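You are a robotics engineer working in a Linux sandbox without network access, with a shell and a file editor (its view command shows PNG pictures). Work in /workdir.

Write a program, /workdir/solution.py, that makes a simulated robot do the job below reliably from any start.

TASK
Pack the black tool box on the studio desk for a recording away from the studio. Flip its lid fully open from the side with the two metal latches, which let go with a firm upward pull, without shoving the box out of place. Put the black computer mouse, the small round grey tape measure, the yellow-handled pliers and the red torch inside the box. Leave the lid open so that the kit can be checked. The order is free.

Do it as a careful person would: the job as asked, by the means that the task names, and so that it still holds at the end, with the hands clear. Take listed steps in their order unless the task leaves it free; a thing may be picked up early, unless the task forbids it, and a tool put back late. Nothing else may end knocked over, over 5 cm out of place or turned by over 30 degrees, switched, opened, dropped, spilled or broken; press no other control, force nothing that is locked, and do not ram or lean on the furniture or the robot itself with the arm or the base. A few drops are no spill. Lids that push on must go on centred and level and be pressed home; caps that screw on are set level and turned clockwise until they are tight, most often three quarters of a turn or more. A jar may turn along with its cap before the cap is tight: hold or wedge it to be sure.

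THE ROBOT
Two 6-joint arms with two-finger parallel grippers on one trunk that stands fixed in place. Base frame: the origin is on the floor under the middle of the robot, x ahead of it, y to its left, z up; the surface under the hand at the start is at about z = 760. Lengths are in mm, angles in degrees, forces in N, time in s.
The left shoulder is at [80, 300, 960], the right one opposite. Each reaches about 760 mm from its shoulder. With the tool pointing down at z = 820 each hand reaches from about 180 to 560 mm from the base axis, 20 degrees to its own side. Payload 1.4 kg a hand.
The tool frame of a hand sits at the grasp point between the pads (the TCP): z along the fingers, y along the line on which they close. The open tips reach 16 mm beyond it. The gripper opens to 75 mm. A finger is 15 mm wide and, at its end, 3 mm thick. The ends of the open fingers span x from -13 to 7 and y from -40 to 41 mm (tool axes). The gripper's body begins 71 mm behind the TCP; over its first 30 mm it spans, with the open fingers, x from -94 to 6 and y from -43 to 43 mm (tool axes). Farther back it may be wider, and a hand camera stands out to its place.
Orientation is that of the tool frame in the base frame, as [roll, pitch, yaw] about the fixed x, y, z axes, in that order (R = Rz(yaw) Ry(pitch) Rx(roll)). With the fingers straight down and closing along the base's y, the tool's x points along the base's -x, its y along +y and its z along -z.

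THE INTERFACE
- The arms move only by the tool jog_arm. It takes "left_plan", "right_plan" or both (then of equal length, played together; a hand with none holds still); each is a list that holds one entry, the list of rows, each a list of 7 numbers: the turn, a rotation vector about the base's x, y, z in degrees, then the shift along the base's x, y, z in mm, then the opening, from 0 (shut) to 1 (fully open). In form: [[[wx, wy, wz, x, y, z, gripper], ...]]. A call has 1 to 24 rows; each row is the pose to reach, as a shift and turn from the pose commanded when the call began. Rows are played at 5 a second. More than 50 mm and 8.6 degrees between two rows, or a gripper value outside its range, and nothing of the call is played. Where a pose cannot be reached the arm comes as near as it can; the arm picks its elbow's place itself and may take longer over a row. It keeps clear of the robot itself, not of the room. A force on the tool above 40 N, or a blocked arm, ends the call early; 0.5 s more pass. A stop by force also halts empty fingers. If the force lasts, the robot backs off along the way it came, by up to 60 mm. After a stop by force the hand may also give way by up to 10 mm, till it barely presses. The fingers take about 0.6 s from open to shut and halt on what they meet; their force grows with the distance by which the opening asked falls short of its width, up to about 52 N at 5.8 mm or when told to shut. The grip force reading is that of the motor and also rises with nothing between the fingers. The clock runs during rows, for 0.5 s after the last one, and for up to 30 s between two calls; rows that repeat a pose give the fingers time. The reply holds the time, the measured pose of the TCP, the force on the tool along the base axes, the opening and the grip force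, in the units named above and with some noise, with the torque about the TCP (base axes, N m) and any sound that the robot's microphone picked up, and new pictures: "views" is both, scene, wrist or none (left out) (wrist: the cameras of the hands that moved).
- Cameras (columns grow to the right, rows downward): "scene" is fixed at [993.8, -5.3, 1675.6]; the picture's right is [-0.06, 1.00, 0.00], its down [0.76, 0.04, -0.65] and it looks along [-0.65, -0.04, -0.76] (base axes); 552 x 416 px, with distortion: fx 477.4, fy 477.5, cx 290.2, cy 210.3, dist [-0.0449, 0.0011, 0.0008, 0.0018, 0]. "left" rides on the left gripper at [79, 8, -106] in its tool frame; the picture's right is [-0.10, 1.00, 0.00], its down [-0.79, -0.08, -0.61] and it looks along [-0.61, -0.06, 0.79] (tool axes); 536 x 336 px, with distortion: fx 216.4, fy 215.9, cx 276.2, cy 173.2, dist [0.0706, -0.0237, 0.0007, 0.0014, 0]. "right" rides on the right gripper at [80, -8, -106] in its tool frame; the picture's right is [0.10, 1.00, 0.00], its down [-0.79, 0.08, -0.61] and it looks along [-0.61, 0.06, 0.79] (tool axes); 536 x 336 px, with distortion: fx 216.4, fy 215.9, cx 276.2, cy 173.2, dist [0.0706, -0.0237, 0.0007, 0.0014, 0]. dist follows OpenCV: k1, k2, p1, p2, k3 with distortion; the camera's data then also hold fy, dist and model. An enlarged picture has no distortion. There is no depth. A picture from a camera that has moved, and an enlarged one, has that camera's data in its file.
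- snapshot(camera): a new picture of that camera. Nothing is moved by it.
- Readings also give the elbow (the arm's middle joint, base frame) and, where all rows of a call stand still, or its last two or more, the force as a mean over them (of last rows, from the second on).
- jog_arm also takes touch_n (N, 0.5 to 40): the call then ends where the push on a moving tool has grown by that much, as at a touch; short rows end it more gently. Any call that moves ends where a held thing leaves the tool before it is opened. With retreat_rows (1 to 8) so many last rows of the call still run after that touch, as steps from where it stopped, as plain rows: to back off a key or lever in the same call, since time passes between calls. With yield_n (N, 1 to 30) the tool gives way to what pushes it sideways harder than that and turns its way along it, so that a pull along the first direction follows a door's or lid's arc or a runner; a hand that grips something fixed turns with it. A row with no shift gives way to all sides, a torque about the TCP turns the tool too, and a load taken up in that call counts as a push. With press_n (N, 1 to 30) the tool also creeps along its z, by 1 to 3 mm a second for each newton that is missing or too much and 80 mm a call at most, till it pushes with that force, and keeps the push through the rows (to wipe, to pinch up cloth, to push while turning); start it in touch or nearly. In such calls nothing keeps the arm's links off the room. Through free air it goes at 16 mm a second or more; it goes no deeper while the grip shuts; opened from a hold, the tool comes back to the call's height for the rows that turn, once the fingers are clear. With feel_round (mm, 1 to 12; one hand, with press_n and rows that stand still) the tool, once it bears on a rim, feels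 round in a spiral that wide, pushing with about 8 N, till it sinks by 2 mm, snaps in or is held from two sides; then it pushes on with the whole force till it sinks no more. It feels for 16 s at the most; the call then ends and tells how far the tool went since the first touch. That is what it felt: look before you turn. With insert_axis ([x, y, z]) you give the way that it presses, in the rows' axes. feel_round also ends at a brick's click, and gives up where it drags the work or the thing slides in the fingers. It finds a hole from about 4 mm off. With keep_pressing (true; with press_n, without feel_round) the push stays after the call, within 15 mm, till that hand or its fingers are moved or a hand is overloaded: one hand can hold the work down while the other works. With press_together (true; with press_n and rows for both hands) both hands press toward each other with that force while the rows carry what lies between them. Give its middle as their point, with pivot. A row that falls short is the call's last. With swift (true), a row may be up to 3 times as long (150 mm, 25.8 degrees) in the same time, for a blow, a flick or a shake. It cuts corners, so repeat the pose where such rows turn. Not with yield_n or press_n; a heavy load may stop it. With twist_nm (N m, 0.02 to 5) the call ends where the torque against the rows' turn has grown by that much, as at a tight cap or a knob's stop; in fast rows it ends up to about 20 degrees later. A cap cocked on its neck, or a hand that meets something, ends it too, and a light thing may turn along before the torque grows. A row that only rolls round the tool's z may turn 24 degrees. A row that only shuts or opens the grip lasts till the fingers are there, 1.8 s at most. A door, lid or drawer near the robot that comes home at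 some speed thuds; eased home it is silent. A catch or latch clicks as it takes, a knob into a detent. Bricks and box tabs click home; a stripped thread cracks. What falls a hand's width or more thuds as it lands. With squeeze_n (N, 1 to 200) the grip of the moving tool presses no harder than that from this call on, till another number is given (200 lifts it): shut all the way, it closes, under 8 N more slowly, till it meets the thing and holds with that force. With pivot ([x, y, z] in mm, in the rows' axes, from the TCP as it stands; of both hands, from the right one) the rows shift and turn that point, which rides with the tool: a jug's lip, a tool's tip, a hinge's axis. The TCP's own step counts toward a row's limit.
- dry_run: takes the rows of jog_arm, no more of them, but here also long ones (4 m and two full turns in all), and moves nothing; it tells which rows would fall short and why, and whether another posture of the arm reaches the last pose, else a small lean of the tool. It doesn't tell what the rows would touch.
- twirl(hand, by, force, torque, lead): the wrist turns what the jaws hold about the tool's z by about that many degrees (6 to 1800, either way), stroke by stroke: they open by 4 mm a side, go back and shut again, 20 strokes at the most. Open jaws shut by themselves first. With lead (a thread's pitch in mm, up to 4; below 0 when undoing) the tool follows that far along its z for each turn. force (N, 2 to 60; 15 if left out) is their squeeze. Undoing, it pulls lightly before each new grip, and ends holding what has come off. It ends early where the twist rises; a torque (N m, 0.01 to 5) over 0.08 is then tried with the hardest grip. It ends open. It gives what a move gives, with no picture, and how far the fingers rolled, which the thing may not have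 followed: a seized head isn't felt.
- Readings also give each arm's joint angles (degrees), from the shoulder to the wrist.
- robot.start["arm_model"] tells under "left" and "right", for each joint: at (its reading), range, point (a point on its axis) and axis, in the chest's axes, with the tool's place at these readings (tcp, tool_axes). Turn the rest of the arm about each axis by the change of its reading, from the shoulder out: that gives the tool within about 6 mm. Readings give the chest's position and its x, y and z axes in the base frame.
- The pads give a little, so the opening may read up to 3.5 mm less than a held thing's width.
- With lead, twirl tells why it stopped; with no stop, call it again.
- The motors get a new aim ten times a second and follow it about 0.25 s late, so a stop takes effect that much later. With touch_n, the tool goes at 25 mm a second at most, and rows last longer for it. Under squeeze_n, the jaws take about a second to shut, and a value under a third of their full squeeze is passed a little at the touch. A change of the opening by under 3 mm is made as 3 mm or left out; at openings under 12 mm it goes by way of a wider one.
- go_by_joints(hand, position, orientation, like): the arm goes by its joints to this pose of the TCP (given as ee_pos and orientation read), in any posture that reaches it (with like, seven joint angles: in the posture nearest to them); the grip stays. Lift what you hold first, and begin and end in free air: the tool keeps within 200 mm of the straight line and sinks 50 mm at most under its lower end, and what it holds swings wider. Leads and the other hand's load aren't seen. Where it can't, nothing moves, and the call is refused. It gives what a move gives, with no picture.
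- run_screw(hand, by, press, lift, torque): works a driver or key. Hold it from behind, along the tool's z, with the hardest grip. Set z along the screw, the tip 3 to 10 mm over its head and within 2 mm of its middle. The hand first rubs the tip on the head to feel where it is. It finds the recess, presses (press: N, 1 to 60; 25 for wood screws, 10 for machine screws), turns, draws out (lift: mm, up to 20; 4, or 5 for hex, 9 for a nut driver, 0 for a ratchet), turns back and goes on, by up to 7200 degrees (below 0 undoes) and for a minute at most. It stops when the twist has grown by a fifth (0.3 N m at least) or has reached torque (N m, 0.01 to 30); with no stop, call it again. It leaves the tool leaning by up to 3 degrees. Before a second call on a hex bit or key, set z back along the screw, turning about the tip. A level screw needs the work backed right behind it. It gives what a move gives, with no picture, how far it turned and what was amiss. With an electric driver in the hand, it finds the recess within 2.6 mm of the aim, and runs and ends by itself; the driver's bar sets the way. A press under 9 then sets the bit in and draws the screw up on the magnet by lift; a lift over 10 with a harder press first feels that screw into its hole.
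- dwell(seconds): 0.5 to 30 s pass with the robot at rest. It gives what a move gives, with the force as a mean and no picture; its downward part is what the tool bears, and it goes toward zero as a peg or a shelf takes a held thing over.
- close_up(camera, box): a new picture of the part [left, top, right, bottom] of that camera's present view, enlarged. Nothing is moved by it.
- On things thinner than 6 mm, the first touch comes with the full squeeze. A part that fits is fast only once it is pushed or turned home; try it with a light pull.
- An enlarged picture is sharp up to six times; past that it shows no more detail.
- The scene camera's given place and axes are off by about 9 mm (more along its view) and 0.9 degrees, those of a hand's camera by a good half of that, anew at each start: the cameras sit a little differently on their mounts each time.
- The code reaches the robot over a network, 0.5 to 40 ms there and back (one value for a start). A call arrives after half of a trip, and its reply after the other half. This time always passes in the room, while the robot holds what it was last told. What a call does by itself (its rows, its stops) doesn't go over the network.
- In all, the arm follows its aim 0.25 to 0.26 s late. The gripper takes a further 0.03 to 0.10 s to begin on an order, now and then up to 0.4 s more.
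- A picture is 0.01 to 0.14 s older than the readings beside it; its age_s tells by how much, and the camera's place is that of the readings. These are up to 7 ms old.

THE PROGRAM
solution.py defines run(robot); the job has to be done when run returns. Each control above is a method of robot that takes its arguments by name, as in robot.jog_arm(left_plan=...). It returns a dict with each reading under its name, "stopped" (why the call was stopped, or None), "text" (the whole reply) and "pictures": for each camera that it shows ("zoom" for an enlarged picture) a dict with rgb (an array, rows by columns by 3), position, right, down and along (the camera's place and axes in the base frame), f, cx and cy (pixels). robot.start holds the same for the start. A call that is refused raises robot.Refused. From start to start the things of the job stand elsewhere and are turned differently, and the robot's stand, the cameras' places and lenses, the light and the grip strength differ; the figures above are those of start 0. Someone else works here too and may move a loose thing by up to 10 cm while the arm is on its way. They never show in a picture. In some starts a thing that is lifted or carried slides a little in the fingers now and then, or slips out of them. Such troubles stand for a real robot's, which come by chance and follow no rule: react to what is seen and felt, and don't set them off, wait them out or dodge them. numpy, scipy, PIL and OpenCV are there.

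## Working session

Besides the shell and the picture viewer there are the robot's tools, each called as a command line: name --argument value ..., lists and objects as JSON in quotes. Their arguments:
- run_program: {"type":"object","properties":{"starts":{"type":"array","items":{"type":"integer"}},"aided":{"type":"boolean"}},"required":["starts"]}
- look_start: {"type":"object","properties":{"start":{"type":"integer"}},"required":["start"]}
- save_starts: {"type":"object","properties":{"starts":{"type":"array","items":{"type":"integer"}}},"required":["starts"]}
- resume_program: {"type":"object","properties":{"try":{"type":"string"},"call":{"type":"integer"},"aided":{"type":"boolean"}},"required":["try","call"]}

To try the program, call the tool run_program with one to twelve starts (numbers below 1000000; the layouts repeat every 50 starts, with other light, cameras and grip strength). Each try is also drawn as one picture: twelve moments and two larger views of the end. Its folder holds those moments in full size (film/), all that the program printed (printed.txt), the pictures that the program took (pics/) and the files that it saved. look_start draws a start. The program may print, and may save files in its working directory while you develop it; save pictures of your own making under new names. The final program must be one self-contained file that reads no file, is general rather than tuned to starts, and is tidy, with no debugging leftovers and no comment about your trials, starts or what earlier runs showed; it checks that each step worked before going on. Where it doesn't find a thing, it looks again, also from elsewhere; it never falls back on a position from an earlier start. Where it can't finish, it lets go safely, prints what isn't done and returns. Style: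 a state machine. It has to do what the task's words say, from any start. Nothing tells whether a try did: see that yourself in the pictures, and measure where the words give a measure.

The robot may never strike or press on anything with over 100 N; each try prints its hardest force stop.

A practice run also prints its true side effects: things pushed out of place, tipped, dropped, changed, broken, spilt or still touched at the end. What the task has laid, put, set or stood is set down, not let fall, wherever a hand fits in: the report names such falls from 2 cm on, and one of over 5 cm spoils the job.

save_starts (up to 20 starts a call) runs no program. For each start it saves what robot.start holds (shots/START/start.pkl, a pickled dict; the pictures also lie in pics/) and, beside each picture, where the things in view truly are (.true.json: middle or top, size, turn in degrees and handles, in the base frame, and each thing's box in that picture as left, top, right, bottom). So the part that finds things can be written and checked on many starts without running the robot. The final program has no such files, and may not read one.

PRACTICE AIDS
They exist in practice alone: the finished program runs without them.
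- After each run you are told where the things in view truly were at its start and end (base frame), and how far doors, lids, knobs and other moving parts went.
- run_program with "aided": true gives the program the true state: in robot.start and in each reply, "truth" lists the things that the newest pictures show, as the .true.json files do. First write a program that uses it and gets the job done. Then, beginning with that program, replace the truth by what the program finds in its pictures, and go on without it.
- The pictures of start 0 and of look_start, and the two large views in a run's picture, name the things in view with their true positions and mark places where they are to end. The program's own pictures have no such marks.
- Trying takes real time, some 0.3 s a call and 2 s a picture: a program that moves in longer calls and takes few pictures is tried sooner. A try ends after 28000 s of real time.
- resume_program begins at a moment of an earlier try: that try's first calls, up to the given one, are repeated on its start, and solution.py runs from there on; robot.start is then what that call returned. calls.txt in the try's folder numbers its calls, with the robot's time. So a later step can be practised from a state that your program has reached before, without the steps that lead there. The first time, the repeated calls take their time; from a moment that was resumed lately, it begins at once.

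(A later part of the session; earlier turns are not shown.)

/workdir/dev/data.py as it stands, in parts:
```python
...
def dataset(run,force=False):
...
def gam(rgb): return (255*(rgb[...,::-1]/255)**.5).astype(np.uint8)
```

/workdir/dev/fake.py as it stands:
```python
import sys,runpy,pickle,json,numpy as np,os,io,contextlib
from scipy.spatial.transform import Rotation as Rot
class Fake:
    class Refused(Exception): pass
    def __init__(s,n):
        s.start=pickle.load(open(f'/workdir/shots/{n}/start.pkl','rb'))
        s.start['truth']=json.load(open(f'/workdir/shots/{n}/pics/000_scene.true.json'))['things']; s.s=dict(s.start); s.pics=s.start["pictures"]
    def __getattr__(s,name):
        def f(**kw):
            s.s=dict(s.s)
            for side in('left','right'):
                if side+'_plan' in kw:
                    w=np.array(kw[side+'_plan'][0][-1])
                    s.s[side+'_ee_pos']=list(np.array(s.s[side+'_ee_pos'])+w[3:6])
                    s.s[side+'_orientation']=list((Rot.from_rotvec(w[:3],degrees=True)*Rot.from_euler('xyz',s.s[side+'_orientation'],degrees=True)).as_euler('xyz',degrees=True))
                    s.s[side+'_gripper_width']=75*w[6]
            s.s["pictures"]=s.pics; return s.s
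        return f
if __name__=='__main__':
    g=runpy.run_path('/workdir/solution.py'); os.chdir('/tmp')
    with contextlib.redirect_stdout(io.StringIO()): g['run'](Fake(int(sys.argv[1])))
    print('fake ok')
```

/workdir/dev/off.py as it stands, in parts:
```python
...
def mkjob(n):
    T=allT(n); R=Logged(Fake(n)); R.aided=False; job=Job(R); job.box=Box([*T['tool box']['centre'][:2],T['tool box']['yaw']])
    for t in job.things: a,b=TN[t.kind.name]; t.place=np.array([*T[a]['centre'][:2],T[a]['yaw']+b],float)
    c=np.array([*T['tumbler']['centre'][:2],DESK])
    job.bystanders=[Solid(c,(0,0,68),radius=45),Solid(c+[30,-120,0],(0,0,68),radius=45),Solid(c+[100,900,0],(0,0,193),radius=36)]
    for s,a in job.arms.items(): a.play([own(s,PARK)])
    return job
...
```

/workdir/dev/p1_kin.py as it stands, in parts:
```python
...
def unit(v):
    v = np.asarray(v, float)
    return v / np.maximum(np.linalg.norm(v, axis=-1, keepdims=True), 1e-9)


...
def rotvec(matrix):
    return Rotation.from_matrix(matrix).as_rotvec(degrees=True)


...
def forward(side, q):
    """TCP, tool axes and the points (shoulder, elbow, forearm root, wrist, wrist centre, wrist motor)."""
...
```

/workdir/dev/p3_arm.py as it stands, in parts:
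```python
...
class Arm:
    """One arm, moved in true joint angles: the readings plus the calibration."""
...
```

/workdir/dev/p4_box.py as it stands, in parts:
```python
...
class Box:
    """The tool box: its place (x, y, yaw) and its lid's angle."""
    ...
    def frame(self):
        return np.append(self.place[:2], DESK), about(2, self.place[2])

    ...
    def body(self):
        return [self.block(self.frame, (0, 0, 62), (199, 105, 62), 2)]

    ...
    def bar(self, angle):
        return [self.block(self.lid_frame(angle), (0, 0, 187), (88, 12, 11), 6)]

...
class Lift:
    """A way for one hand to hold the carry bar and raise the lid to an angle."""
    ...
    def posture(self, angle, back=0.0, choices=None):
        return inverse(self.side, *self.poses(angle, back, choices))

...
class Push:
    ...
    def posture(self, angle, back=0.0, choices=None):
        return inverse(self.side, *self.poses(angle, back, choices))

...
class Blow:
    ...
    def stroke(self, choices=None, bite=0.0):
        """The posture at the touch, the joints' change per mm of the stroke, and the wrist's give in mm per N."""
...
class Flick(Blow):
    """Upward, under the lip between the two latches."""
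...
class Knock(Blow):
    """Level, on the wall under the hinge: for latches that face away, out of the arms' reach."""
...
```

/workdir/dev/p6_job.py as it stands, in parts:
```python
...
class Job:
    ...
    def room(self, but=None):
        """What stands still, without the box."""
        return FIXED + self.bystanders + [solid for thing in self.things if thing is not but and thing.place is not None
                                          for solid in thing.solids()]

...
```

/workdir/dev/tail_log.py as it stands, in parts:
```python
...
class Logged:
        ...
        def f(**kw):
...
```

run_program --starts '[16,19]' --aided true

```text
start 16: the program ran to its end; ended at 249 s after 134 calls; force stops 0; side effects: none; picture: runs/032_start16/film.png
truly, at the start (base frame, mm): tool box lid middle [521.0, 53.0, 927.0], turned to -0.0 degrees (shut 0.0, open 105.0); computer mouse middle [575.0, -288.0, 779.0], turned -112.0 degrees; tool box middle [522.0, 53.0, 821.0], turned -93.0 degrees; tape measure middle [283.0, 50.0, 793.0], turned 47.0 degrees; pliers middle [321.0, -333.0, 768.0], turned 122.0 degrees; torch middle [298.0, -154.0, 782.0], turned -164.0 degrees; tumbler middle [540.0, -460.0, 806.0], turned -90.0 degrees; notepad middle [430.0, 480.0, 764.0], turned -90.0 degrees; mug middle [570.0, -580.0, 807.0], turned -30.0 degrees; controller stop key middle [720.0, -302.0, 794.0], slid to -0.0 (shut 0.0, open 3.0); controller undo key middle [720.0, -336.0, 794.0], slid to -0.0 (shut 0.0, open 3.0); controller play key middle [720.0, -268.0, 794.0], slid to -0.0 (shut 0.0, open 3.0); controller bounce key middle [720.0, -370.0, 794.0], slid to -0.0 (shut 0.0, open 3.0); controller record key middle [720.0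, -234.0, 794.0], slid to -0.0 (shut 0.0, open 3.0); controller arm key middle [720.0, -200.0, 794.0], slid to -0.0 (shut 0.0, open 3.0); water bottle middle [640.0, 440.0, 866.0], turned -90.0 degrees
truly, at the end (base frame, mm): tool box lid middle [568.0, 52.0, 927.0], turned to -0.0 degrees (shut 0.0, open 105.0); computer mouse middle [575.0, -288.0, 779.0], turned -112.0 degrees; tool box middle [569.0, 51.0, 822.0], turned -96.0 degrees; tape measure middle [283.0, 50.0, 793.0], turned 47.0 degrees; pliers middle [321.0, -333.0, 768.0], turned 122.0 degrees; torch middle [298.0, -154.0, 782.0], turned -164.0 degrees; notepad middle [430.0, 480.0, 764.0], turned -90.0 degrees; lid middle [640.0, 440.0, 970.0], turned -90.0 degrees; tumbler middle [540.0, -460.0, 806.0], turned -90.0 degrees; water bottle middle [640.0, 440.0, 866.0], turned -90.0 degrees; mug middle [570.0, -580.0, 807.0], turned -30.0 degrees
truly, parts that move: tool box lid turns from 0 (shut) to 105 (open) degrees: -0 at the start, -0 to 0.1 on the way, -0 at the end; controller stop key slides from 0 (shut) to 3 (open) mm: -0 at the start, -0 to -0 on the way, -0 at the end; controller undo key slides from 0 (shut) to 3 (open) mm: -0 at the start, -0 to -0 on the way, -0 at the end; controller play key slides from 0 (shut) to 3 (open) mm: -0 at the start, -0 to -0 on the way, -0 at the end; controller bounce key slides from 0 (shut) to 3 (open) mm: -0 at the start, -0 to -0 on the way, -0 at the end; controller record key slides from 0 (shut) to 3 (open) mm: -0 at the start, -0 to -0 on the way, -0 at the end; controller arm key slides from 0 (shut) to 3 (open) mm: -0 at the start, -0 to -0 on the way, -0 at the end; interface mute key slides from 0 (shut) to 3 (open) mm: -0 at the start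, -0 to -0 on the way, -0 at the end
== 0 survey t 0
matches 928 box [520.5  67.1 268.5] 0.61
bystander 95 [ 547.5 -444.8] 0.69
bystander 95 [ 569.  -558.3] 0.61
bystander 95 [625.2 461.1] 0.41
bystander 95 [ 529.  -507.5] 0.4
bystander 95 [643.2 290.4] 0.38
bystander 215 [625.5 454.3] 0.62
mouse [ 268.9 -163.5   22.4] 0.44
tape measure [280.9  57.1  47.4] 0.64
torch [ 299.7 -146.2  198.1] 0.81
pliers [ 322.4 -331.3  123.3] 0.76
== 48 unlatch t 85
lift left [  0.5 -12.    6.5  11.5   1. ] 17 Flick [  3.4  22.7  16.1 100.2] 5 give 5.39 rates [ -1.3 -12.4   1.2]
bar left 22.0 miss [ 2.1 -0.6  0.2]
67 hung 23.5 | lid 0.1 z 4 2 box [3.  1.1] 0.0
70 blow (80,) rise 17 | lid 0.1 z 4 20 box [ 8.1 -4.8] 1.0
80 hung 17.5 | lid 0.1 z 2 2 box [ 0. -1.] 1.0
83 blow (80, 120) rise 24 | lid 0.1 z -4 41 box [  8.3 -17.8] 2.0
96 hung 16 | lid 0.1 z 1 1 box [ 2.1 -3. ] 0.0
100 blow (80, 170, 110) rise 34 | lid 0.1 z -11 66 box [ 13.4 -23.8] 2.0
  call 102 STOP stopped in row 3 (left hand): the held thing left the tool; the commanded pose is now the measured one
106 set back [-0.1 -9.3 -0.7] | lid -0.0 z 1 1 box [12.  -0.5] -4.0
== 108 open_lid t 188
lift left 20 [  0.3 -11.9  11.1  35.2  -5.8] 14 (array([ 15.9,  -1.9,   0.3,   2.2,  -6.6,  22.3, -89.8]), 22)
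bar left 22.4 miss [-0.8  0.1  1.3]
120 lifted 22.4 [ -4.1 -13.2 -32.2] | lid 0.0 z 1 1 box [10.5 12.4] -3.0
123 under [-0.5 -8.3 -9.9] | lid 0.1 z 1 1 box [ 4.8 31.2] -1.0
127 left | lid -0.0 z 1 1 box [ 4.8 32.2] -1.0
130 pushed [ -8.6 -13.5  32.1] | lid -0.0 z 1 1 box [-0.8 47. ] -4.0

start 19: the program ran to its end; ended at 224 s after 170 calls; force stops 0; side effects: none; picture: runs/032_start19/film.png
truly, at the start (base frame, mm): tool box lid middle [533.0, 90.0, 927.0], turned to -0.0 degrees (shut 0.0, open 105.0); computer mouse middle [493.0, -207.0, 779.0], turned -112.0 degrees; tool box middle [532.0, 90.0, 821.0], turned 79.0 degrees; tape measure middle [294.0, 130.0, 793.0], turned 146.0 degrees; pliers middle [318.0, -342.0, 768.0], turned -142.0 degrees; torch middle [266.0, -181.0, 782.0], turned 49.0 degrees; tumbler middle [490.0, -460.0, 806.0], turned -90.0 degrees; notepad middle [380.0, 480.0, 764.0], turned -90.0 degrees; controller stop key middle [670.0, -302.0, 794.0], slid to -0.0 (shut 0.0, open 3.0); controller play key middle [670.0, -268.0, 794.0], slid to -0.0 (shut 0.0, open 3.0); controller undo key middle [670.0, -336.0, 794.0], slid to -0.0 (shut 0.0, open 3.0); controller record key middle [670.0, -234.0, 794.0], slid to -0.0 (shut 0.0, open 3.0); controller bounce key middle [670.0, -370.0, 794.0], slid to -0.0 (shut 0.0, open 3.0); controller arm key middle [670.0, -200.0, 794.0], slid to -0.0 (shut 0.0, open 3.0); mug middle [520.0, -580.0, 807.0], turned -30.0 degrees; water bottle middle [590.0, 440.0, 866.0], turned -90.0 degrees
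truly, at the end (base frame, mm): tool box lid middle [531.0, 89.0, 927.0], turned to -0.0 degrees (shut 0.0, open 105.0); computer mouse middle [493.0, -207.0, 779.0], turned -112.0 degrees; tool box middle [530.0, 89.0, 822.0], turned 79.0 degrees; tape measure middle [294.0, 130.0, 793.0], turned 146.0 degrees; pliers middle [318.0, -342.0, 768.0], turned -142.0 degrees; interface mute key middle [749.0, 122.0, 814.0], slid to -0.0 (shut 0.0, open 3.0); interface speaker pair key middle [752.0, 87.0, 814.0], slid to -0.0 (shut 0.0, open 3.0); interface monitor knob middle [794.0, 5.0, 821.0], turned to 67.5 degrees (shut 0.0, open 270.0); audio interface middle [790.0, 50.0, 785.0], turned -85.0 degrees; lid middle [590.0, 440.0, 970.0], turned -90.0 degrees; controller arm key middle [670.0, -200.0, 794.0], slid to -0.0 (shut 0.0, open 3.0); water bottle middle [590.0, 440.0, 866.0], turned -90.0 degrees; notepad middle [380.0, 480.0, 764.0], turned -90.0 degrees; controller record key middle [670.0, -234.0, 794.0], slid to -0.0 (shut 0.0, open 3.0); controller play key middle [670.0, -268.0, 794.0], slid to -0.0 (shut 0.0, open 3.0)
truly, parts that move: tool box lid turns from 0 (shut) to 105 (open) degrees: -0 at the start, -0 to 0.1 on the way, -0 at the end; controller stop key slides from 0 (shut) to 3 (open) mm: -0 at the start, -0 to -0 on the way, -0 at the end; controller play key slides from 0 (shut) to 3 (open) mm: -0 at the start, -0 to -0 on the way, -0 at the end; controller undo key slides from 0 (shut) to 3 (open) mm: -0 at the start, -0 to -0 on the way, -0 at the end; controller record key slides from 0 (shut) to 3 (open) mm: -0 at the start, -0 to -0 on the way, -0 at the end; controller bounce key slides from 0 (shut) to 3 (open) mm: -0 at the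 start, -0 to -0 on the way, -0 at the end; controller arm key slides from 0 (shut) to 3 (open) mm: -0 at the start, -0 to -0 on the way, -0 at the end; interface mute key slides from 0 (shut) to 3 (open) mm: -0 at the start, -0 to -0 on the way, -0 at the end
== 0 survey t 0
matches 735 box [527.2  84.7 438.5] 0.6
bystander 95 [ 478.3 -464.2] 0.64
bystander 95 [600.7 442.1] 0.55
bystander 95 [600.3 442.4] 0.54
bystander 95 [ 497.  -578.5] 0.53
bystander 95 [727.6 282.3] 0.41
bystander 95 [642.8 304.7] 0.4
bystander 215 [590.1 435.5] 0.65
bystander 215 [791.6 627.3] 0.49
bystander 215 [540.1 480.3] 0.46
bystander 215 [651.1 298.6] 0.43
bystander 215 [671.5 292. ] 0.39
bystander 215 [636.5 303. ] 0.39
mouse [ 486.7 -211.3  -28. ] 0.64
tape measure [292.2 127.8 146.8] 0.65
torch [ 260.1 -185.8   49. ] 0.72
pliers [ 315.4 -350.8  217.8] 0.79
== 48 unlatch t 84
lift left [ -0.6  -7.9 -10.   -6.1  -1.5] 17 Knock [ -1.7   4.3   8.3 -52.6] 9 give 0.03 rates [-10.9   9.1 -16.1]
bar left 22.1 miss [ 1.4 -1.4  0.4]
66 hung 23.5 | lid 0.1 z 7 9 box [-1.8 -1.4] 0.0
72 blow (45, -70) rise 13 | lid 0.1 z 8 9 box [-0.6 -2.2] 0.0
90 hung 19 | lid 0.1 z 1 5 box [-1.2 -4.3] 0.0
94 blow (60, -70) rise 8 | lid 0.1 z 2 4 box [ 0.  -5.1] 0.0
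103 hung 17.5 | lid 0.0 z 5 1 box [0.6 7.3] 0.0
108 blow (78, -70) rise 11 | lid 0.1 z 1 10 box [5.7 2.2] 0.0
119 hung 20.5 | lid 0.1 z 1 1 box [-1.2  0.8] 0.0
124 blow (78, 0, -70) rise 9 | lid 0.1 z 1 2 box [0.4 3.1] 0.0
132 hung 16 | lid 0.1 z 1 1 box [0. 0.] 0.0
137 blow (78, 40, -70) rise 8 | lid 0.0 z 1 1 box [ 4.9 -4.1] 0.0
153 hung 16 | lid 0.0 z 1 1 box [1.  0.2] 0.0
157 blow (78, 78, -70) rise 8 | lid 0.0 z 1 1 box [-1.8  3.7] 0.0
165 hung 16 | lid 0.1 z 1 1 box [-1.4  1.8] 0.0
170 set back [-2.1 -0.6 -0.2] | lid -0.0 z 1 1 box [-1.4  1.8] 0.0
Traceback (most recent call last):
  File "solution.py", line 1295, in run
    try: _run(robot)
         ~~~~^^^^^^^
  File "solution.py", line 1242, in run
    state = getattr(job, state)()
  File "solution.py", line 1183, in unlatch
    raise Failed("the latches hold")
<run_path>.Failed: the latches hold
```

```bash
cd /workdir/dev
cat > sim2.py <<'E'
from off import *
K=Arm.STIFFNESS; C=np.array([5,5,5,1.5,1.5,1.5])
def jac(side,q):
    Q=q+np.vstack([np.zeros(6),np.degrees(1e-4)*np.eye(6)]); tcp,ax,P=forward(side,Q)
    def J(p): return (p[1:]-p[0]).T/1e-4/1000
    Jw=np.radians(rotvec(ax[1:]@ax[0].T)).T/1e-4
    hand=tcp+ax@np.array([-38,0,-100.]); M=np.diag([.032]*3+[.0018]*3)+0.0015*Jw.T@Jw
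    for m,p in ((.45,P[:,1]),(.3,(P[:,0]+P[:,1])/2),(.4,P[:,2]),(.3,(P[:,2]+P[:,3])/2),(.2,P[:,3]),(.46,(P[:,3]+P[:,5])/2),(.35,P[:,4]),(.7,hand)): M=M+m*J(p).T@J(p)
    return M,J(tcp),J(tcp+16*ax[...,2])
def simulate(box,hs,hq,ss,sq,way,rows,run,point,normal,pre=(0,16.5),hrows=(0,),hdir=(0,1),T=0.6,mu=0.25,lean=0.,kc=6000.):
    """y toward hinge, z up. lean = static push of the striker before the stroke (run must be 0). returns t,tau,N,tilt,y,v,|Fh|,spring forces"""
    B=box.frame[1][:,1:].T; Mh,Jh3,_=jac(hs,hq); Ms,_,Js3=jac(ss,sq); Jh=B@Jh3; Js=B@Js3; pre=np.array(pre,float)
    dq=np.r_[np.linalg.solve(Js3[:,:3],B.T@unit(way))/1000,0,0,0]; hdq=np.r_[np.linalg.solve(Jh3[:,:3],B.T@unit(hdir))/1000,0,0,0]
    Mhi,Msi=np.linalg.inv(Mh),np.linalg.inv(Ms)
    mb,ml=1.2,.5; m=mb+ml; zc=(mb*.045+ml*.16)/m; Ib=mb*.0062; I=Ib+mb*(zc-.045)**2+ml*(.0045+(.16-zc)**2)
    x=np.zeros(3); v=np.zeros(3); qh=np.zeros(6); vh=np.zeros(6); qs=-run*dq; vs=np.zeros(6); cs=-run; ch=0; dt=2e-4; out=[]
    def arm(p):
        r=np.array([p[0],p[1]-zc]); c,s=np.cos(x[2]),np.sin(x[2]); r=np.array([c*r[0]-s*r[1],s*r[0]+c*r[1]]); return r,x[:2]+r+[0,zc]-p,v[:2]+v[2]*np.array([-r[1],r[0]])
    cr=lambda r,f:r[0]*f[1]-r[1]*f[0]
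    n=unit(normal); t_=np.array([-n[1],n[0]]); point=np.array(point)/1000; ls=lean*unit(way); T0=0.15
    for i in range(int((T+T0)/dt)):
        t=i*dt-T0
        cs+=(np.interp(t,0.2*np.arange(len(rows)+1),[-run,*rows])-cs)*dt/0.04; ch+=(np.interp(t,0.2*np.arange(len(hrows)+1),[0,*hrows])-ch)*dt/0.04
        F=np.array([0,-m*9.81]); Tq=0; body=[]
        r,d,w=arm((0,.191)); fh=(20000*(Jh@qh-d)+80*(Jh@vh-w)+pre)*(pre[1]!=0); F=F+fh; Tq+=cr(r,fh)
        for y in (-.095,.095):
            r,d,w=arm((y,0)); N=max(0,-60000*d[1]-150*w[1]) if d[1]<0 else 0; f=np.array([-.33*N*np.tanh(w[0]/.005),N]); F=F+f; Tq+=cr(r,f); body.append((r,f))
        r,d,w=arm(point); pen=(Js@qs-d)@n+lean/kc; rel=Js@vs-w; N=max(0,kc*pen+kc/85*rel@n*min(pen/3e-4,1)) if pen>0 else 0
        fs=N*(n+mu*t_*np.tanh(rel@t_/.02)); F=F+fs; Tq+=cr(r,fs)
        if point[1]<.124: body.append((r,fs))
        a=F/m; al=Tq/I; rh=arm((.106,.124))[0]; rb=arm((0,.045))[0]; ab=a+al*np.array([-rb[1],rb[0]])-v[2]**2*rb
        tau=-(Ib*al+cr(rb-rh,mb*(ab+[0,9.81]))-sum(cr(r-rh,f) for r,f in body))
        th=K*(ch*hdq-qh)-C*vh; ts=K*(cs*dq-qs)-C*vs
        if t>0: out.append((t,tau,N,-np.degrees(x[2]),1000*x[0],np.linalg.norm(Js@vs),np.linalg.norm(fh)))
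        v+=dt*np.r_[a,al]; x+=dt*v
        vh+=dt*Mhi@(th-Jh.T@(fh-pre)); qh+=dt*vh
        vs+=dt*Msi@(ts-Js.T@(fs-ls)); qs+=dt*vs
    return np.array(out)
def brief(o):
    av=lambda y,ms:np.convolve(y,np.ones(ms*5)/ms/5,'valid').max()
    hit=np.argmax(o[:,2]>0)
    def barrier(deg):
        for thr in np.arange(1.0,8,.05):
            w=a=0
            for tau in o[::5,1]:
                w+=(tau-thr)/.007*1e-3; a+=w*1e-3
                if a<0: a=w=0
                if a>np.radians(deg): break
            else: return thr
    return 'v %.2f t %.2f H %.0f Fbar %.0f | tau0 %.2f peak %.2f 20ms %.2f 50ms %.2f bar.3 %.2f bar1 %.2f | tilt %.0f..%.0f y %.0f'%(o[hit-1,5],o[hit,0],o[:,2].max(),o[:,6].max(),o[0,1],o[:,1].max(),av(o[:,1],20),av(o[:,1],50),barrier(.3),barrier(1),o[:,3].min(),o[:,3].max(),o[:,4].min())
def holdq(job,side,lean):
    lo,hi=Lift.LOW,Lift.HIGH; Lift.LOW,Lift.HIGH=(-1,-45,lean-1,lean-1,-1),(1,50,lean+1,lean+1,1); l=Lift(job.box,side,2,job.room()); Lift.LOW,Lift.HIGH=lo,hi; return l
if __name__=='__main__':
    job=mkjob(15); box=job.box
    k=Knock(box,'right',job.room()); sq=k.stroke()[0]
    for lean in (-14,-35,-55):
        l=holdq(job,'left',lean); hq=l.posture(0); print('lean',lean,round(l.value))
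        for z in (113,123,135):
            for rows in ((55,-70),(78,40,-70)):
                print('  z',z,rows,brief(simulate(box,'left',hq,'right',sq,(-1,0),rows,70,(104,z),(-1,0))),flush=True)
E
export OMP_NUM_THREADS=1 OPENBLAS_NUM_THREADS=1; python3 sim2.py
```

```text
lean -14 17
  z 113 (55, -70) v 0.64 t 0.24 H 46 Fbar 26 | tau0 1.23 peak 2.66 20ms 2.51 50ms 2.00 bar.3 2.45 bar1 2.25 | tilt -0..10 y -36
  z 113 (78, 40, -70) v 0.75 t 0.22 H 55 Fbar 28 | tau0 1.23 peak 3.01 20ms 2.85 50ms 2.30 bar.3 2.75 bar1 2.55 | tilt -0..21 y -68
  z 123 (55, -70) v 0.64 t 0.24 H 46 Fbar 26 | tau0 1.23 peak 2.71 20ms 2.55 50ms 2.09 bar.3 2.45 bar1 2.25 | tilt -0..10 y -36
  z 123 (78, 40, -70) v 0.75 t 0.22 H 55 Fbar 29 | tau0 1.23 peak 3.09 20ms 2.92 50ms 2.43 bar.3 2.85 bar1 2.65 | tilt -0..22 y -68
  z 135 (55, -70) v 0.64 t 0.24 H 46 Fbar 26 | tau0 1.23 peak 2.38 20ms 2.24 50ms 1.88 bar.3 2.15 bar1 1.95 | tilt -0..10 y -35
  z 135 (78, 40, -70) v 0.75 t 0.22 H 54 Fbar 29 | tau0 1.23 peak 2.71 20ms 2.57 50ms 2.15 bar.3 2.50 bar1 2.30 | tilt -0..21 y -69
lean -35 12
  z 113 (55, -70) v 0.64 t 0.24 H 46 Fbar 31 | tau0 1.23 peak 3.13 20ms 2.91 50ms 2.20 bar.3 2.85 bar1 2.60 | tilt -0..14 y -40
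  z 113 (78, 40, -70) v 0.75 t 0.22 H 55 Fbar 36 | tau0 1.23 peak 3.60 20ms 3.36 50ms 2.57 bar.3 3.30 bar1 3.05 | tilt -0..26 y -71
  z 123 (55, -70) v 0.64 t 0.24 H 46 Fbar 32 | tau0 1.23 peak 3.27 20ms 3.04 50ms 2.33 bar.3 3.00 bar1 2.75 | tilt -0..13 y -39
  z 123 (78, 40, -70) v 0.75 t 0.22 H 55 Fbar 37 | tau0 1.23 peak 3.79 20ms 3.54 50ms 2.78 bar.3 3.50 bar1 3.20 | tilt -0..27 y -72
  z 135 (55, -70) v 0.64 t 0.24 H 46 Fbar 33 | tau0 1.23 peak 2.99 20ms 2.78 50ms 2.17 bar.3 2.70 bar1 2.50 | tilt -0..13 y -38
  z 135 (78, 40, -70) v 0.75 t 0.22 H 55 Fbar 38 | tau0 1.23 peak 3.45 20ms 3.22 50ms 2.55 bar.3 3.15 bar1 2.90 | tilt -0..27 y -73
lean -55 -2
  z 113 (55, -70) v 0.64 t 0.24 H 46 Fbar 36 | tau0 1.23 peak 3.40 20ms 3.13 50ms 2.35 bar.3 3.10 bar1 2.80 | tilt -0..16 y -42
  z 113 (78, 40, -70) v 0.75 t 0.22 H 55 Fbar 42 | tau0 1.23 peak 3.95 20ms 3.66 50ms 2.80 bar.3 3.60 bar1 3.35 | tilt -0..28 y -68
  z 123 (55, -70) v 0.64 t 0.24 H 46 Fbar 37 | tau0 1.23 peak 3.60 20ms 3.33 50ms 2.50 bar.3 3.30 bar1 3.00 | tilt -0..16 y -41
  z 123 (78, 40, -70) v 0.75 t 0.22 H 55 Fbar 44 | tau0 1.23 peak 4.20 20ms 3.92 50ms 3.02 bar.3 3.85 bar1 3.60 | tilt -0..29 y -70
  z 135 (55, -70) v 0.64 t 0.24 H 46 Fbar 39 | tau0 1.23 peak 3.35 20ms 3.11 50ms 2.37 bar.3 3.05 bar1 2.80 | tilt -0..15 y -40
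  z 135 (78, 40, -70) v 0.75 t 0.22 H 55 Fbar 46 | tau0 1.23 peak 3.90 20ms 3.64 50ms 2.85 bar.3 3.60 bar1 3.35 | tilt -0..29 y -71
```

View /workdir/runs/032_start19/film.png

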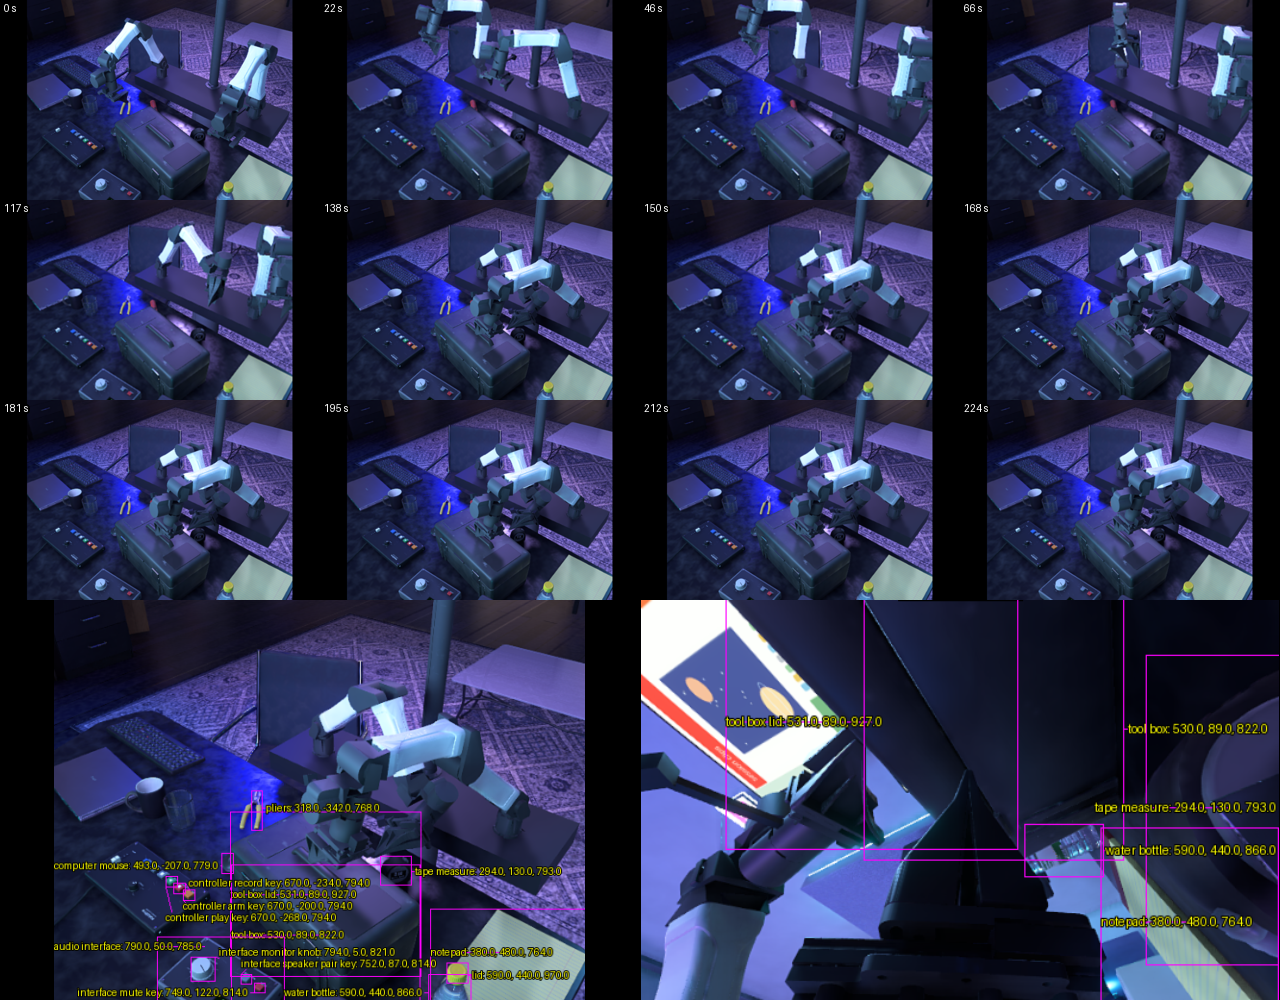

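```bash
cd /workdir/dev; cat > t32.py <<'E'
from sim2 import *
job=mkjob(19); box=job.box
k=Knock(box,'right',job.room()); sq=k.stroke()[0]
for lean in (-25,-42):
    l=holdq(job,'left',lean); hq=l.posture(0); print('lean',lean,round(l.value),l.choice)
    for rows,run in (((78,-70),70),((78,0,-70),70),((110,0,-40),38)):
      for hrows,hdir in (((0,),(0,1)),((60,0),(1,1)),((120,0),(1,1)),((120,0),(1,.3)),((0,120,0),(1,1)),((30,150,0),(1,1))):
        print('  ',rows,hrows,hdir,brief(simulate(box,'left',hq,'right',sq,(-1,0),rows,run,(104,120),(-1,0),hrows=hrows,hdir=hdir)),flush=True)
E
cat > t33.py <<'E'
from sim2 import *
job=mkjob(16); box=job.box
l=holdq(job,'left',8); hq=l.posture(0)
f=Flick(box,'right',job.room())
for c in ([3.4,22.7,16.1,100.2],[-3,-19.1,12.5,-98.3],[0,-35,12,-90],[0,-50,12,-90],[0,-35,0,-90]):
    c=np.array(c,float); q,r,g=f.stroke(c)
    if np.isnan(q).any(): continue
    print(c,'give',g,'q',q)
    for rows,run,hrows,pre in (((100,),45,(0,),13),((80,170,110),70,(0,),13),((80,170,110),70,(0,),16.5),((80,170,110),70,(0,80,0),16.5),((80,170,110),70,(80,0),16.5),((80,170,110),70,(-80,0),16.5),((80,170,110),70,(0,),0)):
        print('  ',rows,hrows,pre,brief(simulate(box,'left',hq,'right',q,(0.15,1),rows,run,(-106,127),(0.2,1),pre=(0,pre),hrows=hrows)),flush=True)
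E
export OMP_NUM_THREADS=1 OPENBLAS_NUM_THREADS=1; (python3 t32.py > /tmp/a.txt 2>&1 & python3 t33.py > /tmp/b.txt 2>&1; wait); cat /tmp/a.txt /tmp/b.txt | sed 's/tau0 [0-9.]* //; s/20ms [0-9.]* //; s/bar.3 [0-9.]* //'
```

```text
lean -25 15 [ -1.   0. -24. -24.   0.]
   (78, -70) (0,) (0, 1) v 0.76 t 0.22 H 56 Fbar 34 | peak 3.51 50ms 2.54 bar1 2.95 | tilt -0..19 y -57
   (78, -70) (60, 0) (1, 1) v 0.70 t 0.20 H 65 Fbar 42 | peak 4.49 50ms 3.32 bar1 3.90 | tilt -0..31 y -76
   (78, -70) (120, 0) (1, 1) v 0.65 t 0.19 H 71 Fbar 47 | peak 5.06 50ms 3.89 bar1 4.50 | tilt -0..41 y -84
   (78, -70) (120, 0) (1, 0.3) v 0.64 t 0.19 H 74 Fbar 44 | peak 4.86 50ms 3.76 bar1 4.30 | tilt -0..44 y -72
   (78, -70) (0, 120, 0) (1, 1) v 0.76 t 0.22 H 56 Fbar 35 | peak 3.58 50ms 2.66 bar1 3.05 | tilt -0..36 y -38
   (78, -70) (30, 150, 0) (1, 1) v 0.73 t 0.21 H 61 Fbar 39 | peak 4.19 50ms 3.11 bar1 3.60 | tilt -0..43 y -36
   (78, 0, -70) (0,) (0, 1) v 0.76 t 0.22 H 56 Fbar 34 | peak 3.53 50ms 2.59 bar1 3.00 | tilt -0..22 y -64
   (78, 0, -70) (60, 0) (1, 1) v 0.70 t 0.20 H 65 Fbar 42 | peak 4.49 50ms 3.34 bar1 3.90 | tilt -0..32 y -79
   (78, 0, -70) (120, 0) (1, 1) v 0.65 t 0.19 H 71 Fbar 47 | peak 5.06 50ms 3.90 bar1 4.50 | tilt -0..43 y -98
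   (78, 0, -70) (120, 0) (1, 0.3) v 0.64 t 0.19 H 74 Fbar 44 | peak 4.86 50ms 3.76 bar1 4.30 | tilt -0..47 y -85
   (78, 0, -70) (0, 120, 0) (1, 1) v 0.76 t 0.22 H 56 Fbar 35 | peak 3.61 50ms 2.71 bar1 3.10 | tilt -0..41 y -47
   (78, 0, -70) (30, 150, 0) (1, 1) v 0.73 t 0.21 H 61 Fbar 39 | peak 4.20 50ms 3.14 bar1 3.65 | tilt -0..49 y -43
   (110, 0, -40) (0,) (0, 1) v 0.59 t 0.17 H 45 Fbar 30 | peak 3.15 50ms 2.51 bar1 2.70 | tilt -0..31 y -87
   (110, 0, -40) (60, 0) (1, 1) v 0.52 t 0.16 H 50 Fbar 36 | peak 3.83 50ms 3.08 bar1 3.35 | tilt -0..41 y -98
   (110, 0, -40) (120, 0) (1, 1) v 0.48 t 0.15 H 55 Fbar 41 | peak 4.28 50ms 3.51 bar1 3.80 | tilt -0..54 y -119
   (110, 0, -40) (120, 0) (1, 0.3) v 0.48 t 0.15 H 56 Fbar 39 | peak 4.15 50ms 3.36 bar1 3.65 | tilt -0..58 y -107
   (110, 0, -40) (0, 120, 0) (1, 1) v 0.59 t 0.17 H 45 Fbar 30 | peak 3.15 50ms 2.51 bar1 2.70 | tilt -0..47 y -68
   (110, 0, -40) (30, 150, 0) (1, 1) v 0.55 t 0.17 H 47 Fbar 34 | peak 3.59 50ms 2.86 bar1 3.15 | tilt -0..54 y -63
lean -42 9 [  0.3   0.1 -41.  -41.    0. ]
   (78, -70) (0,) (0, 1) v 0.76 t 0.22 H 56 Fbar 39 | peak 3.92 50ms 2.74 bar1 3.30 | tilt -0..21 y -57
   (78, -70) (60, 0) (1, 1) v 0.70 t 0.20 H 65 Fbar 47 | peak 4.90 50ms 3.55 bar1 4.25 | tilt -0..33 y -74
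   (78, -70) (120, 0) (1, 1) v 0.64 t 0.19 H 72 Fbar 52 | peak 5.54 50ms 4.15 bar1 4.90 | tilt -0..44 y -83
   (78, -70) (120, 0) (1, 0.3) v 0.63 t 0.18 H 74 Fbar 51 | peak 5.42 50ms 4.06 bar1 4.75 | tilt -0..48 y -71
   (78, -70) (0, 120, 0) (1, 1) v 0.76 t 0.22 H 56 Fbar 41 | peak 4.04 50ms 2.92 bar1 3.45 | tilt -0..38 y -35
   (78, -70) (30, 150, 0) (1, 1) v 0.73 t 0.21 H 61 Fbar 45 | peak 4.58 50ms 3.37 bar1 3.95 | tilt -0..46 y -32
   (78, 0, -70) (0,) (0, 1) v 0.76 t 0.22 H 56 Fbar 39 | peak 3.95 50ms 2.80 bar1 3.35 | tilt -0..24 y -63
   (78, 0, -70) (60, 0) (1, 1) v 0.70 t 0.20 H 65 Fbar 47 | peak 4.91 50ms 3.57 bar1 4.25 | tilt -0..34 y -75
   (78, 0, -70) (120, 0) (1, 1) v 0.64 t 0.19 H 72 Fbar 52 | peak 5.54 50ms 4.16 bar1 4.90 | tilt -0..46 y -94
   (78, 0, -70) (120, 0) (1, 0.3) v 0.63 t 0.18 H 74 Fbar 51 | peak 5.42 50ms 4.07 bar1 4.75 | tilt -0..51 y -84
   (78, 0, -70) (0, 120, 0) (1, 1) v 0.76 t 0.22 H 57 Fbar 41 | peak 4.07 50ms 2.98 bar1 3.50 | tilt -0..45 y -42
   (78, 0, -70) (30, 150, 0) (1, 1) v 0.73 t 0.21 H 61 Fbar 45 | peak 4.59 50ms 3.40 bar1 4.00 | tilt -0..54 y -37
   (110, 0, -40) (0,) (0, 1) v 0.59 t 0.17 H 45 Fbar 35 | peak 3.49 50ms 2.72 bar1 3.00 | tilt -0..34 y -85
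   (110, 0, -40) (60, 0) (1, 1) v 0.52 t 0.16 H 51 Fbar 41 | peak 4.15 50ms 3.29 bar1 3.65 | tilt -0..44 y -94
   (110, 0, -40) (120, 0) (1, 1) v 0.47 t 0.15 H 56 Fbar 45 | peak 4.66 50ms 3.74 bar1 4.15 | tilt -0..58 y -118
   (110, 0, -40) (120, 0) (1, 0.3) v 0.46 t 0.15 H 57 Fbar 45 | peak 4.56 50ms 3.63 bar1 4.00 | tilt -0..63 y -109
   (110, 0, -40) (0, 120, 0) (1, 1) v 0.59 t 0.17 H 45 Fbar 35 | peak 3.49 50ms 2.72 bar1 3.00 | tilt -0..51 y -62
   (110, 0, -40) (30, 150, 0) (1, 1) v 0.55 t 0.17 H 48 Fbar 38 | peak 3.89 50ms 3.06 bar1 3.40 | tilt -0..59 y -55
[  3.4  22.7  16.1 100.2] give 5.348733822545634 q [ 51.   32.3 138.7 -62.3 -29.9 109.8]
   (100,) (0,) 13 v 0.68 t 0.19 H 46 Fbar 13 | peak 8.20 50ms 2.25 bar1 3.00 | tilt -0..24 y -34
   (80, 170, 110) (0,) 13 v 0.82 t 0.22 H 56 Fbar 13 | peak 9.70 50ms 2.36 bar1 3.85 | tilt -0..42 y -63
   (80, 170, 110) (0,) 16.5 v 0.82 t 0.22 H 55 Fbar 17 | peak 9.89 50ms 2.45 bar1 4.05 | tilt -0..38 y -53
   (80, 170, 110) (0, 80, 0) 16.5 v 0.82 t 0.22 H 55 Fbar 17 | peak 9.90 50ms 2.48 bar1 4.05 | tilt -0..24 y -35
   (80, 170, 110) (80, 0) 16.5 v 0.88 t 0.25 H 36 Fbar 21 | peak 6.11 50ms 1.94 bar1 2.50 | tilt -1..34 y -41
   (80, 170, 110) (-80, 0) 16.5 v 0.82 t 0.22 H 56 Fbar 17 | peak 8.55 50ms 1.95 bar1 3.25 | tilt -0..33 y -39
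   (80, 170, 110) (0,) 0 v 0.82 t 0.22 H 56 Fbar 0 | tau0 -0.52 peak 8.49 50ms 2.07 bar1 3.45 | tilt -0..35 y -0
[ -3.  -19.1  12.5 -98.3] give 2.846395295197489 q [ 65.8  66.   55.6  49.1 -77.3 -17.9]
   (100,) (0,) 13 v 0.64 t 0.20 H 43 Fbar 13 | peak 7.61 50ms 2.53 bar1 3.05 | tilt -0..35 y -56
   (80, 170, 110) (0,) 13 v 0.80 t 0.23 H 54 Fbar 13 | peak 9.36 50ms 2.74 bar1 3.45 | tilt -0..53 y -73
   (80, 170, 110) (0,) 16.5 v 0.80 t 0.23 H 55 Fbar 17 | peak 9.79 50ms 2.82 bar1 3.60 | tilt -0..48 y -64
   (80, 170, 110) (0, 80, 0) 16.5 v 0.80 t 0.23 H 55 Fbar 17 | peak 9.81 50ms 2.86 bar1 3.65 | tilt -0..30 y -44
   (80, 170, 110) (80, 0) 16.5 v 0.89 t 0.27 H 33 Fbar 21 | peak 5.62 50ms 2.01 bar1 2.40 | tilt -1..44 y -52
   (80, 170, 110) (-80, 0) 16.5 v 0.80 t 0.23 H 54 Fbar 17 | peak 8.29 50ms 2.45 bar1 3.00 | tilt -0..47 y -62
   (80, 170, 110) (0,) 0 v 0.80 t 0.23 H 55 Fbar 0 | tau0 -0.52 peak 8.27 50ms 2.54 bar1 3.25 | tilt -0..67 y -0
```

```bash
cd /workdir; ls runs/032_start16/pics | tail -12; ls runs/0{05,06,07,08,09,10,11,12,13,14}*/pics/*zoom* 2>/dev/null | head -20; cat dev/mont.py; sed -n 1,40p dev/probe_latch.py
```

```text
135_left.json
135_left.png
140_scene.json
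140_scene.png
143_scene.json
143_scene.png
147_scene.json
147_scene.png
150_scene.json
150_scene.png
152_right.json
152_right.png
runs/005_start21/pics/001_zoom.json
runs/005_start21/pics/001_zoom.png
runs/005_start21/pics/002_zoom.json
runs/005_start21/pics/002_zoom.png
runs/005_start21/pics/003_zoom.json
runs/005_start21/pics/003_zoom.png
runs/005_start21/pics/004_zoom.json
runs/005_start21/pics/004_zoom.png
runs/005_start21/pics/005_zoom.json
runs/005_start21/pics/005_zoom.png
runs/005_start21/pics/006_zoom.json
runs/005_start21/pics/006_zoom.png
runs/005_start21/pics/007_zoom.json
runs/005_start21/pics/007_zoom.png
runs/006_start40/pics/003_zoom.json
runs/006_start40/pics/003_zoom.png
runs/006_start40/pics/006_zoom.json
runs/006_start40/pics/006_zoom.png
runs/006_start40/pics/009_zoom.json
runs/006_start40/pics/009_zoom.png
import sys,cv2,numpy as np,os
def mont(files,out,cols=3,gamma=0.6,scale=1.0,label=True):
    ims=[]
    for f in files:
        i=cv2.imread(f) if isinstance(f,str) else f
        i=(255*(i/255.)**gamma).astype(np.uint8)
        if scale!=1: i=cv2.resize(i,None,fx=scale,fy=scale,interpolation=cv2.INTER_AREA if scale<1 else cv2.INTER_CUBIC)
        if isinstance(f,str) and label: cv2.putText(i,os.path.basename(f)[:-4],(3,14),0,0.5,(0,255,255),1)
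        ims.append(i)
    h=max(i.shape[0] for i in ims); w=max(i.shape[1] for i in ims)
    rows=(len(ims)+cols-1)//cols
    M=np.zeros((rows*h,cols*w,3),np.uint8)
    for k,i in enumerate(ims): M[k//cols*h:k//cols*h+i.shape[0],k%cols*w:k%cols*w+i.shape[1]]=i
    cv2.imwrite(out,M)
if __name__=='__main__':
    import argparse
    a=argparse.ArgumentParser(); a.add_argument('f',nargs='+'); a.add_argument('-c',type=int,default=3); a.add_argument('-g',type=float,default=.6); a.add_argument('-s',type=float,default=1); a.add_argument('-o',default='/workdir/view/v.png')
    a=a.parse_args(); mont(a.f,a.o,a.c,a.g,a.s)
SURVEY = np.array([[-25,30,70,75,40,75],[-40,10,95,65,35,110],[-35,-5,110,80,35,100],[50,20,70,80,-5,60],[30,30,35,80,30,100],[40,-40,115,65,10,40],[-20,-40,95,75,20,-75],[45,5,105,45,-35,-95],[55,10,95,60,-40,-110],[30,30,65,75,-30,-65]],float)
PARK=np.array([-30,-10,90,75,0,0.])
def own(side,q): return q*np.array([-SIDES[side],1,1,1,-SIDES[side],-SIDES[side]])
def run(robot):
    robot=Logged(robot); arms={s:Arm(robot,s) for s in SIDES}; other={'left':'right','right':'left'}
    try:
        high=[Solid([700,0,760],[520,900,215]),CHEST,MAST]; views=[]
        for s,a in arms.items():
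            views.append(View(s,robot.start)); p=a.pose[0]; a.straight([p[0],p[1],max(p[2],995)],step=30)
        for s,a in arms.items(): a.travel(own(s,PARK),high)
        for s,a in arms.items():
            for q in SURVEY:
                a.travel(own(s,q),high+arms[other[s]].solids(),20); views.append(a.look())
            a.travel(own(s,PARK),high+arms[other[s]].solids(),20)
        t=time.time(); n=calibrate(views,{s:a.calibration for s,a in arms.items()}); print('matches',n,time.time()-t)
        for a in arms.values(): print(a.calibration.values,a.calibration.shift); a.goal=a.goal+a.calibration.values[:6]
        T=robot.T; c=np.array(T['tool box']['centre']); yaw=T['tool box']['yaw']; B=about(2,yaw); o=np.array([c[0],c[1],0.])
        body=Solid(o+[0,0,843],(200,104,84),B); bar=Solid(o+[0,0,940],(74,6,8),B,5); tum=np.array(T['tumbler']['centre']) if 'tumbler' in T else np.array([540,-460,806.])
        W=[DESK_TOP,CHEST,MAST,body,Solid([600,0,760],[450,900,75]),Solid(tum+[100,900,60],(0,0,75),radius=35)]; best=None
        for s in SIDES:
            def pose(x): return o+apply(B,np.c_[x[:,3],0*x[:,3],948+0*x[:,3]]),tool_axes(yaw+180*(x[:,0]>0),x[:,1],x[:,2])
            def sc(x):
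                p,R=pose(x); q=inverse(s,p,R); q2=inverse(s,p+[0,0,50],R)
                return np.minimum(np.minimum(np.minimum(joint_room(q),joint_room(q2))*3,clearance(s,q,hand_balls(50)[8:],W)+15),25)-.2*abs(x[:,2])-.1*abs(x[:,3])
            lo,hi=[-1,-50,-25,-40],[1,55,25,40]; x,v=climb(sc,RANDOM.uniform(lo,hi,(4000,4)),[0,8,5,10],low=lo,high=hi)
            if best is None or v>best[0]: best=(v,s,x,[y[0] for y in pose(x[None])])
        v,s,x,(p,R)=best; a=arms[s]; print('grasp',s,x,v)
        a.opening=50.; a.travel(inverse(s,p+[0,0,45],R),W+[bar]+arms[other[s]].solids()); a.settle(); print('err',a.pose[0]-p)
        a.straight(p); a.settle(); print('err',a.pose[0]-p); a.look(); a.grip(0,25)
        def tr(tag):
            a.look() if tag!='' else None
            T=robot.T; print(tag,'dz %.1f'%(a.pose[0]-p)[2],(a.pose[0]-p)@B,'F',a.reply[s+'_force'],a.width,'lid',T['tool box lid']['now'],'box',(np.array(T['tool box']['centre'])-c)@B,T['tool box']['yaw']-yaw,T['tool box']['tilt'])
        tr('grip'); p0,R0=a.aim; z0=a.pose[0][2]
        for k in range(1,16):
            a.send([(p0+[0,0,8*k-4],R0),(p0+[0,0,8*k],R0)]); tr('' if a.pose[0][2]-z0<6 else 'up%d'%k)
            if a.pose[0][2]-z0>28 or robot.T['tool box lid']['now']>5: break
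        a.send([(p0+[0,0,8*j],R0) for j in range(k-1,-1,-1)]); tr('down')
        a.grip(50); a.straight(p+[0,0,45]); tr('end')
    except Exception: traceback.print_exc()
    finally: robot.save()
```

```bash
cd /workdir; ls runs/032_start16/pics | grep -v json | grep -v scene | tail -6; ls runs/00[6-9]*/pics/*zoom*png runs/01[0-4]*/pics/*zoom*png 2>/dev/null | tr '\n' ' '; f=$(ls runs/032_start16/pics/*right.png | tail -2 | head -1); python3 dev/mont.py $f $(ls runs/006_start40/pics/*zoom*png | head -3) -c 2 -g 0.45 -s 1
```

```text
054_right.png
056_right.png
065_right.png
068_left.png
135_left.png
152_right.png
runs/006_start40/pics/003_zoom.png runs/006_start40/pics/006_zoom.png runs/006_start40/pics/009_zoom.png runs/008_start40/pics/005_zoom.png runs/008_start40/pics/008_zoom.png runs/008_start40/pics/012_zoom.png runs/008_start40/pics/015_zoom.png runs/008_start40/pics/019_zoom.png runs/008_start40/pics/032_zoom.png runs/009_start47/pics/006_zoom.png runs/013_start40/pics/016_zoom.png 
```

View /workdir/view/v.png

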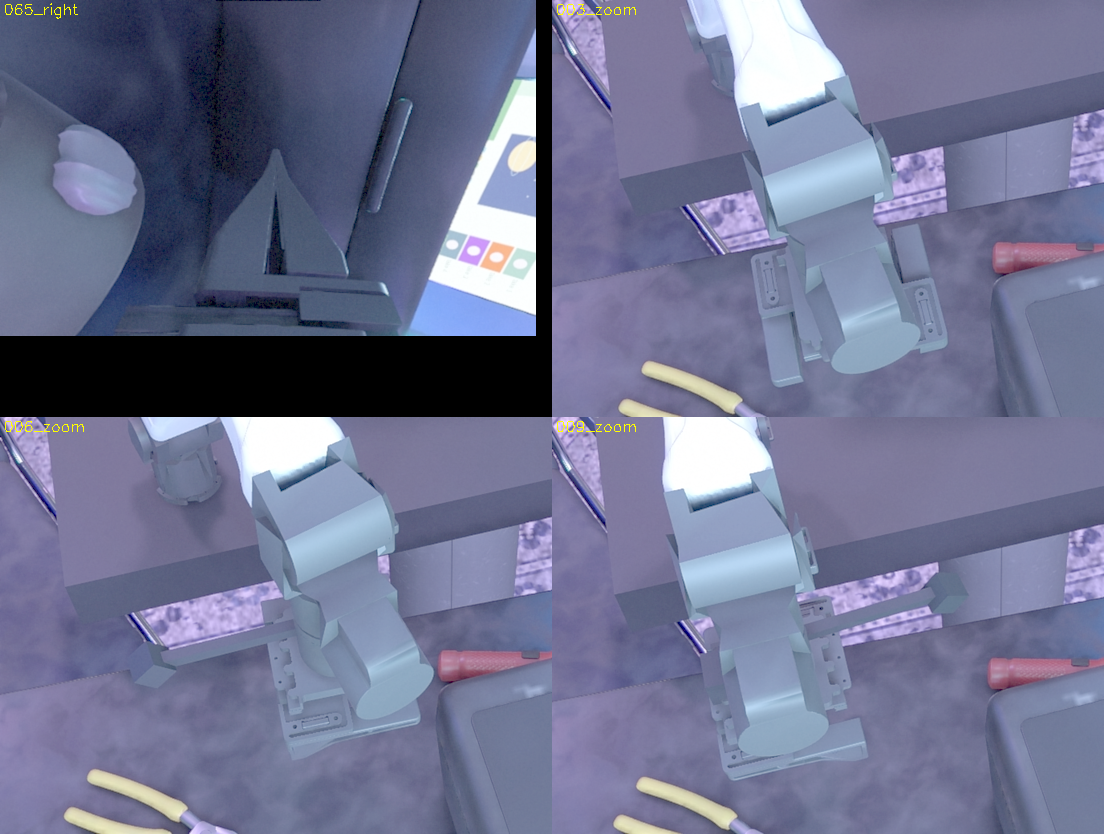

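```bash
cd /workdir; python3 dev/mont.py runs/008_start40/pics/00[58]_zoom.png runs/008_start40/pics/019_zoom.png runs/009_start47/pics/006_zoom.png runs/013_start40/pics/016_zoom.png  -c 3 -g 0.45 -s 0.8; cd dev; cat > t34.py <<'E'
exec(open('/workdir/dev/data.py').read())
V,W,T,c=dataset('032_start16')
box=Box([520.5,67.1,268.5]); v=W[0]
for px in ((403,99),(373,212),(409,102),(380,212),(397,99),(367,210)):
    ray=v.axes@np.r_[(np.array(px)-v.middle)/v.focal,1]; o=(v.position-box.frame[0])@box.frame[1]; r=ray@box.frame[1]
    print(px,o+r*(-107-o[1])/r[1])
cv2.imwrite('/workdir/view/w.png',cv2.resize(gam(v.rgb)[80:230,330:440],None,fx=5,fy=5,interpolation=cv2.INTER_CUBIC))
E
python3 t34.py
```

```text
(403, 99) [ -37.8 -107.   130.1]
(373, 212) [  34.7 -107.   131.9]
(409, 102) [ -36.6 -107.   133.6]
(380, 212) [  33.4 -107.   136. ]
(397, 99) [ -37.5 -107.   127.1]
(367, 210) [  34.4 -107.   128. ]
```

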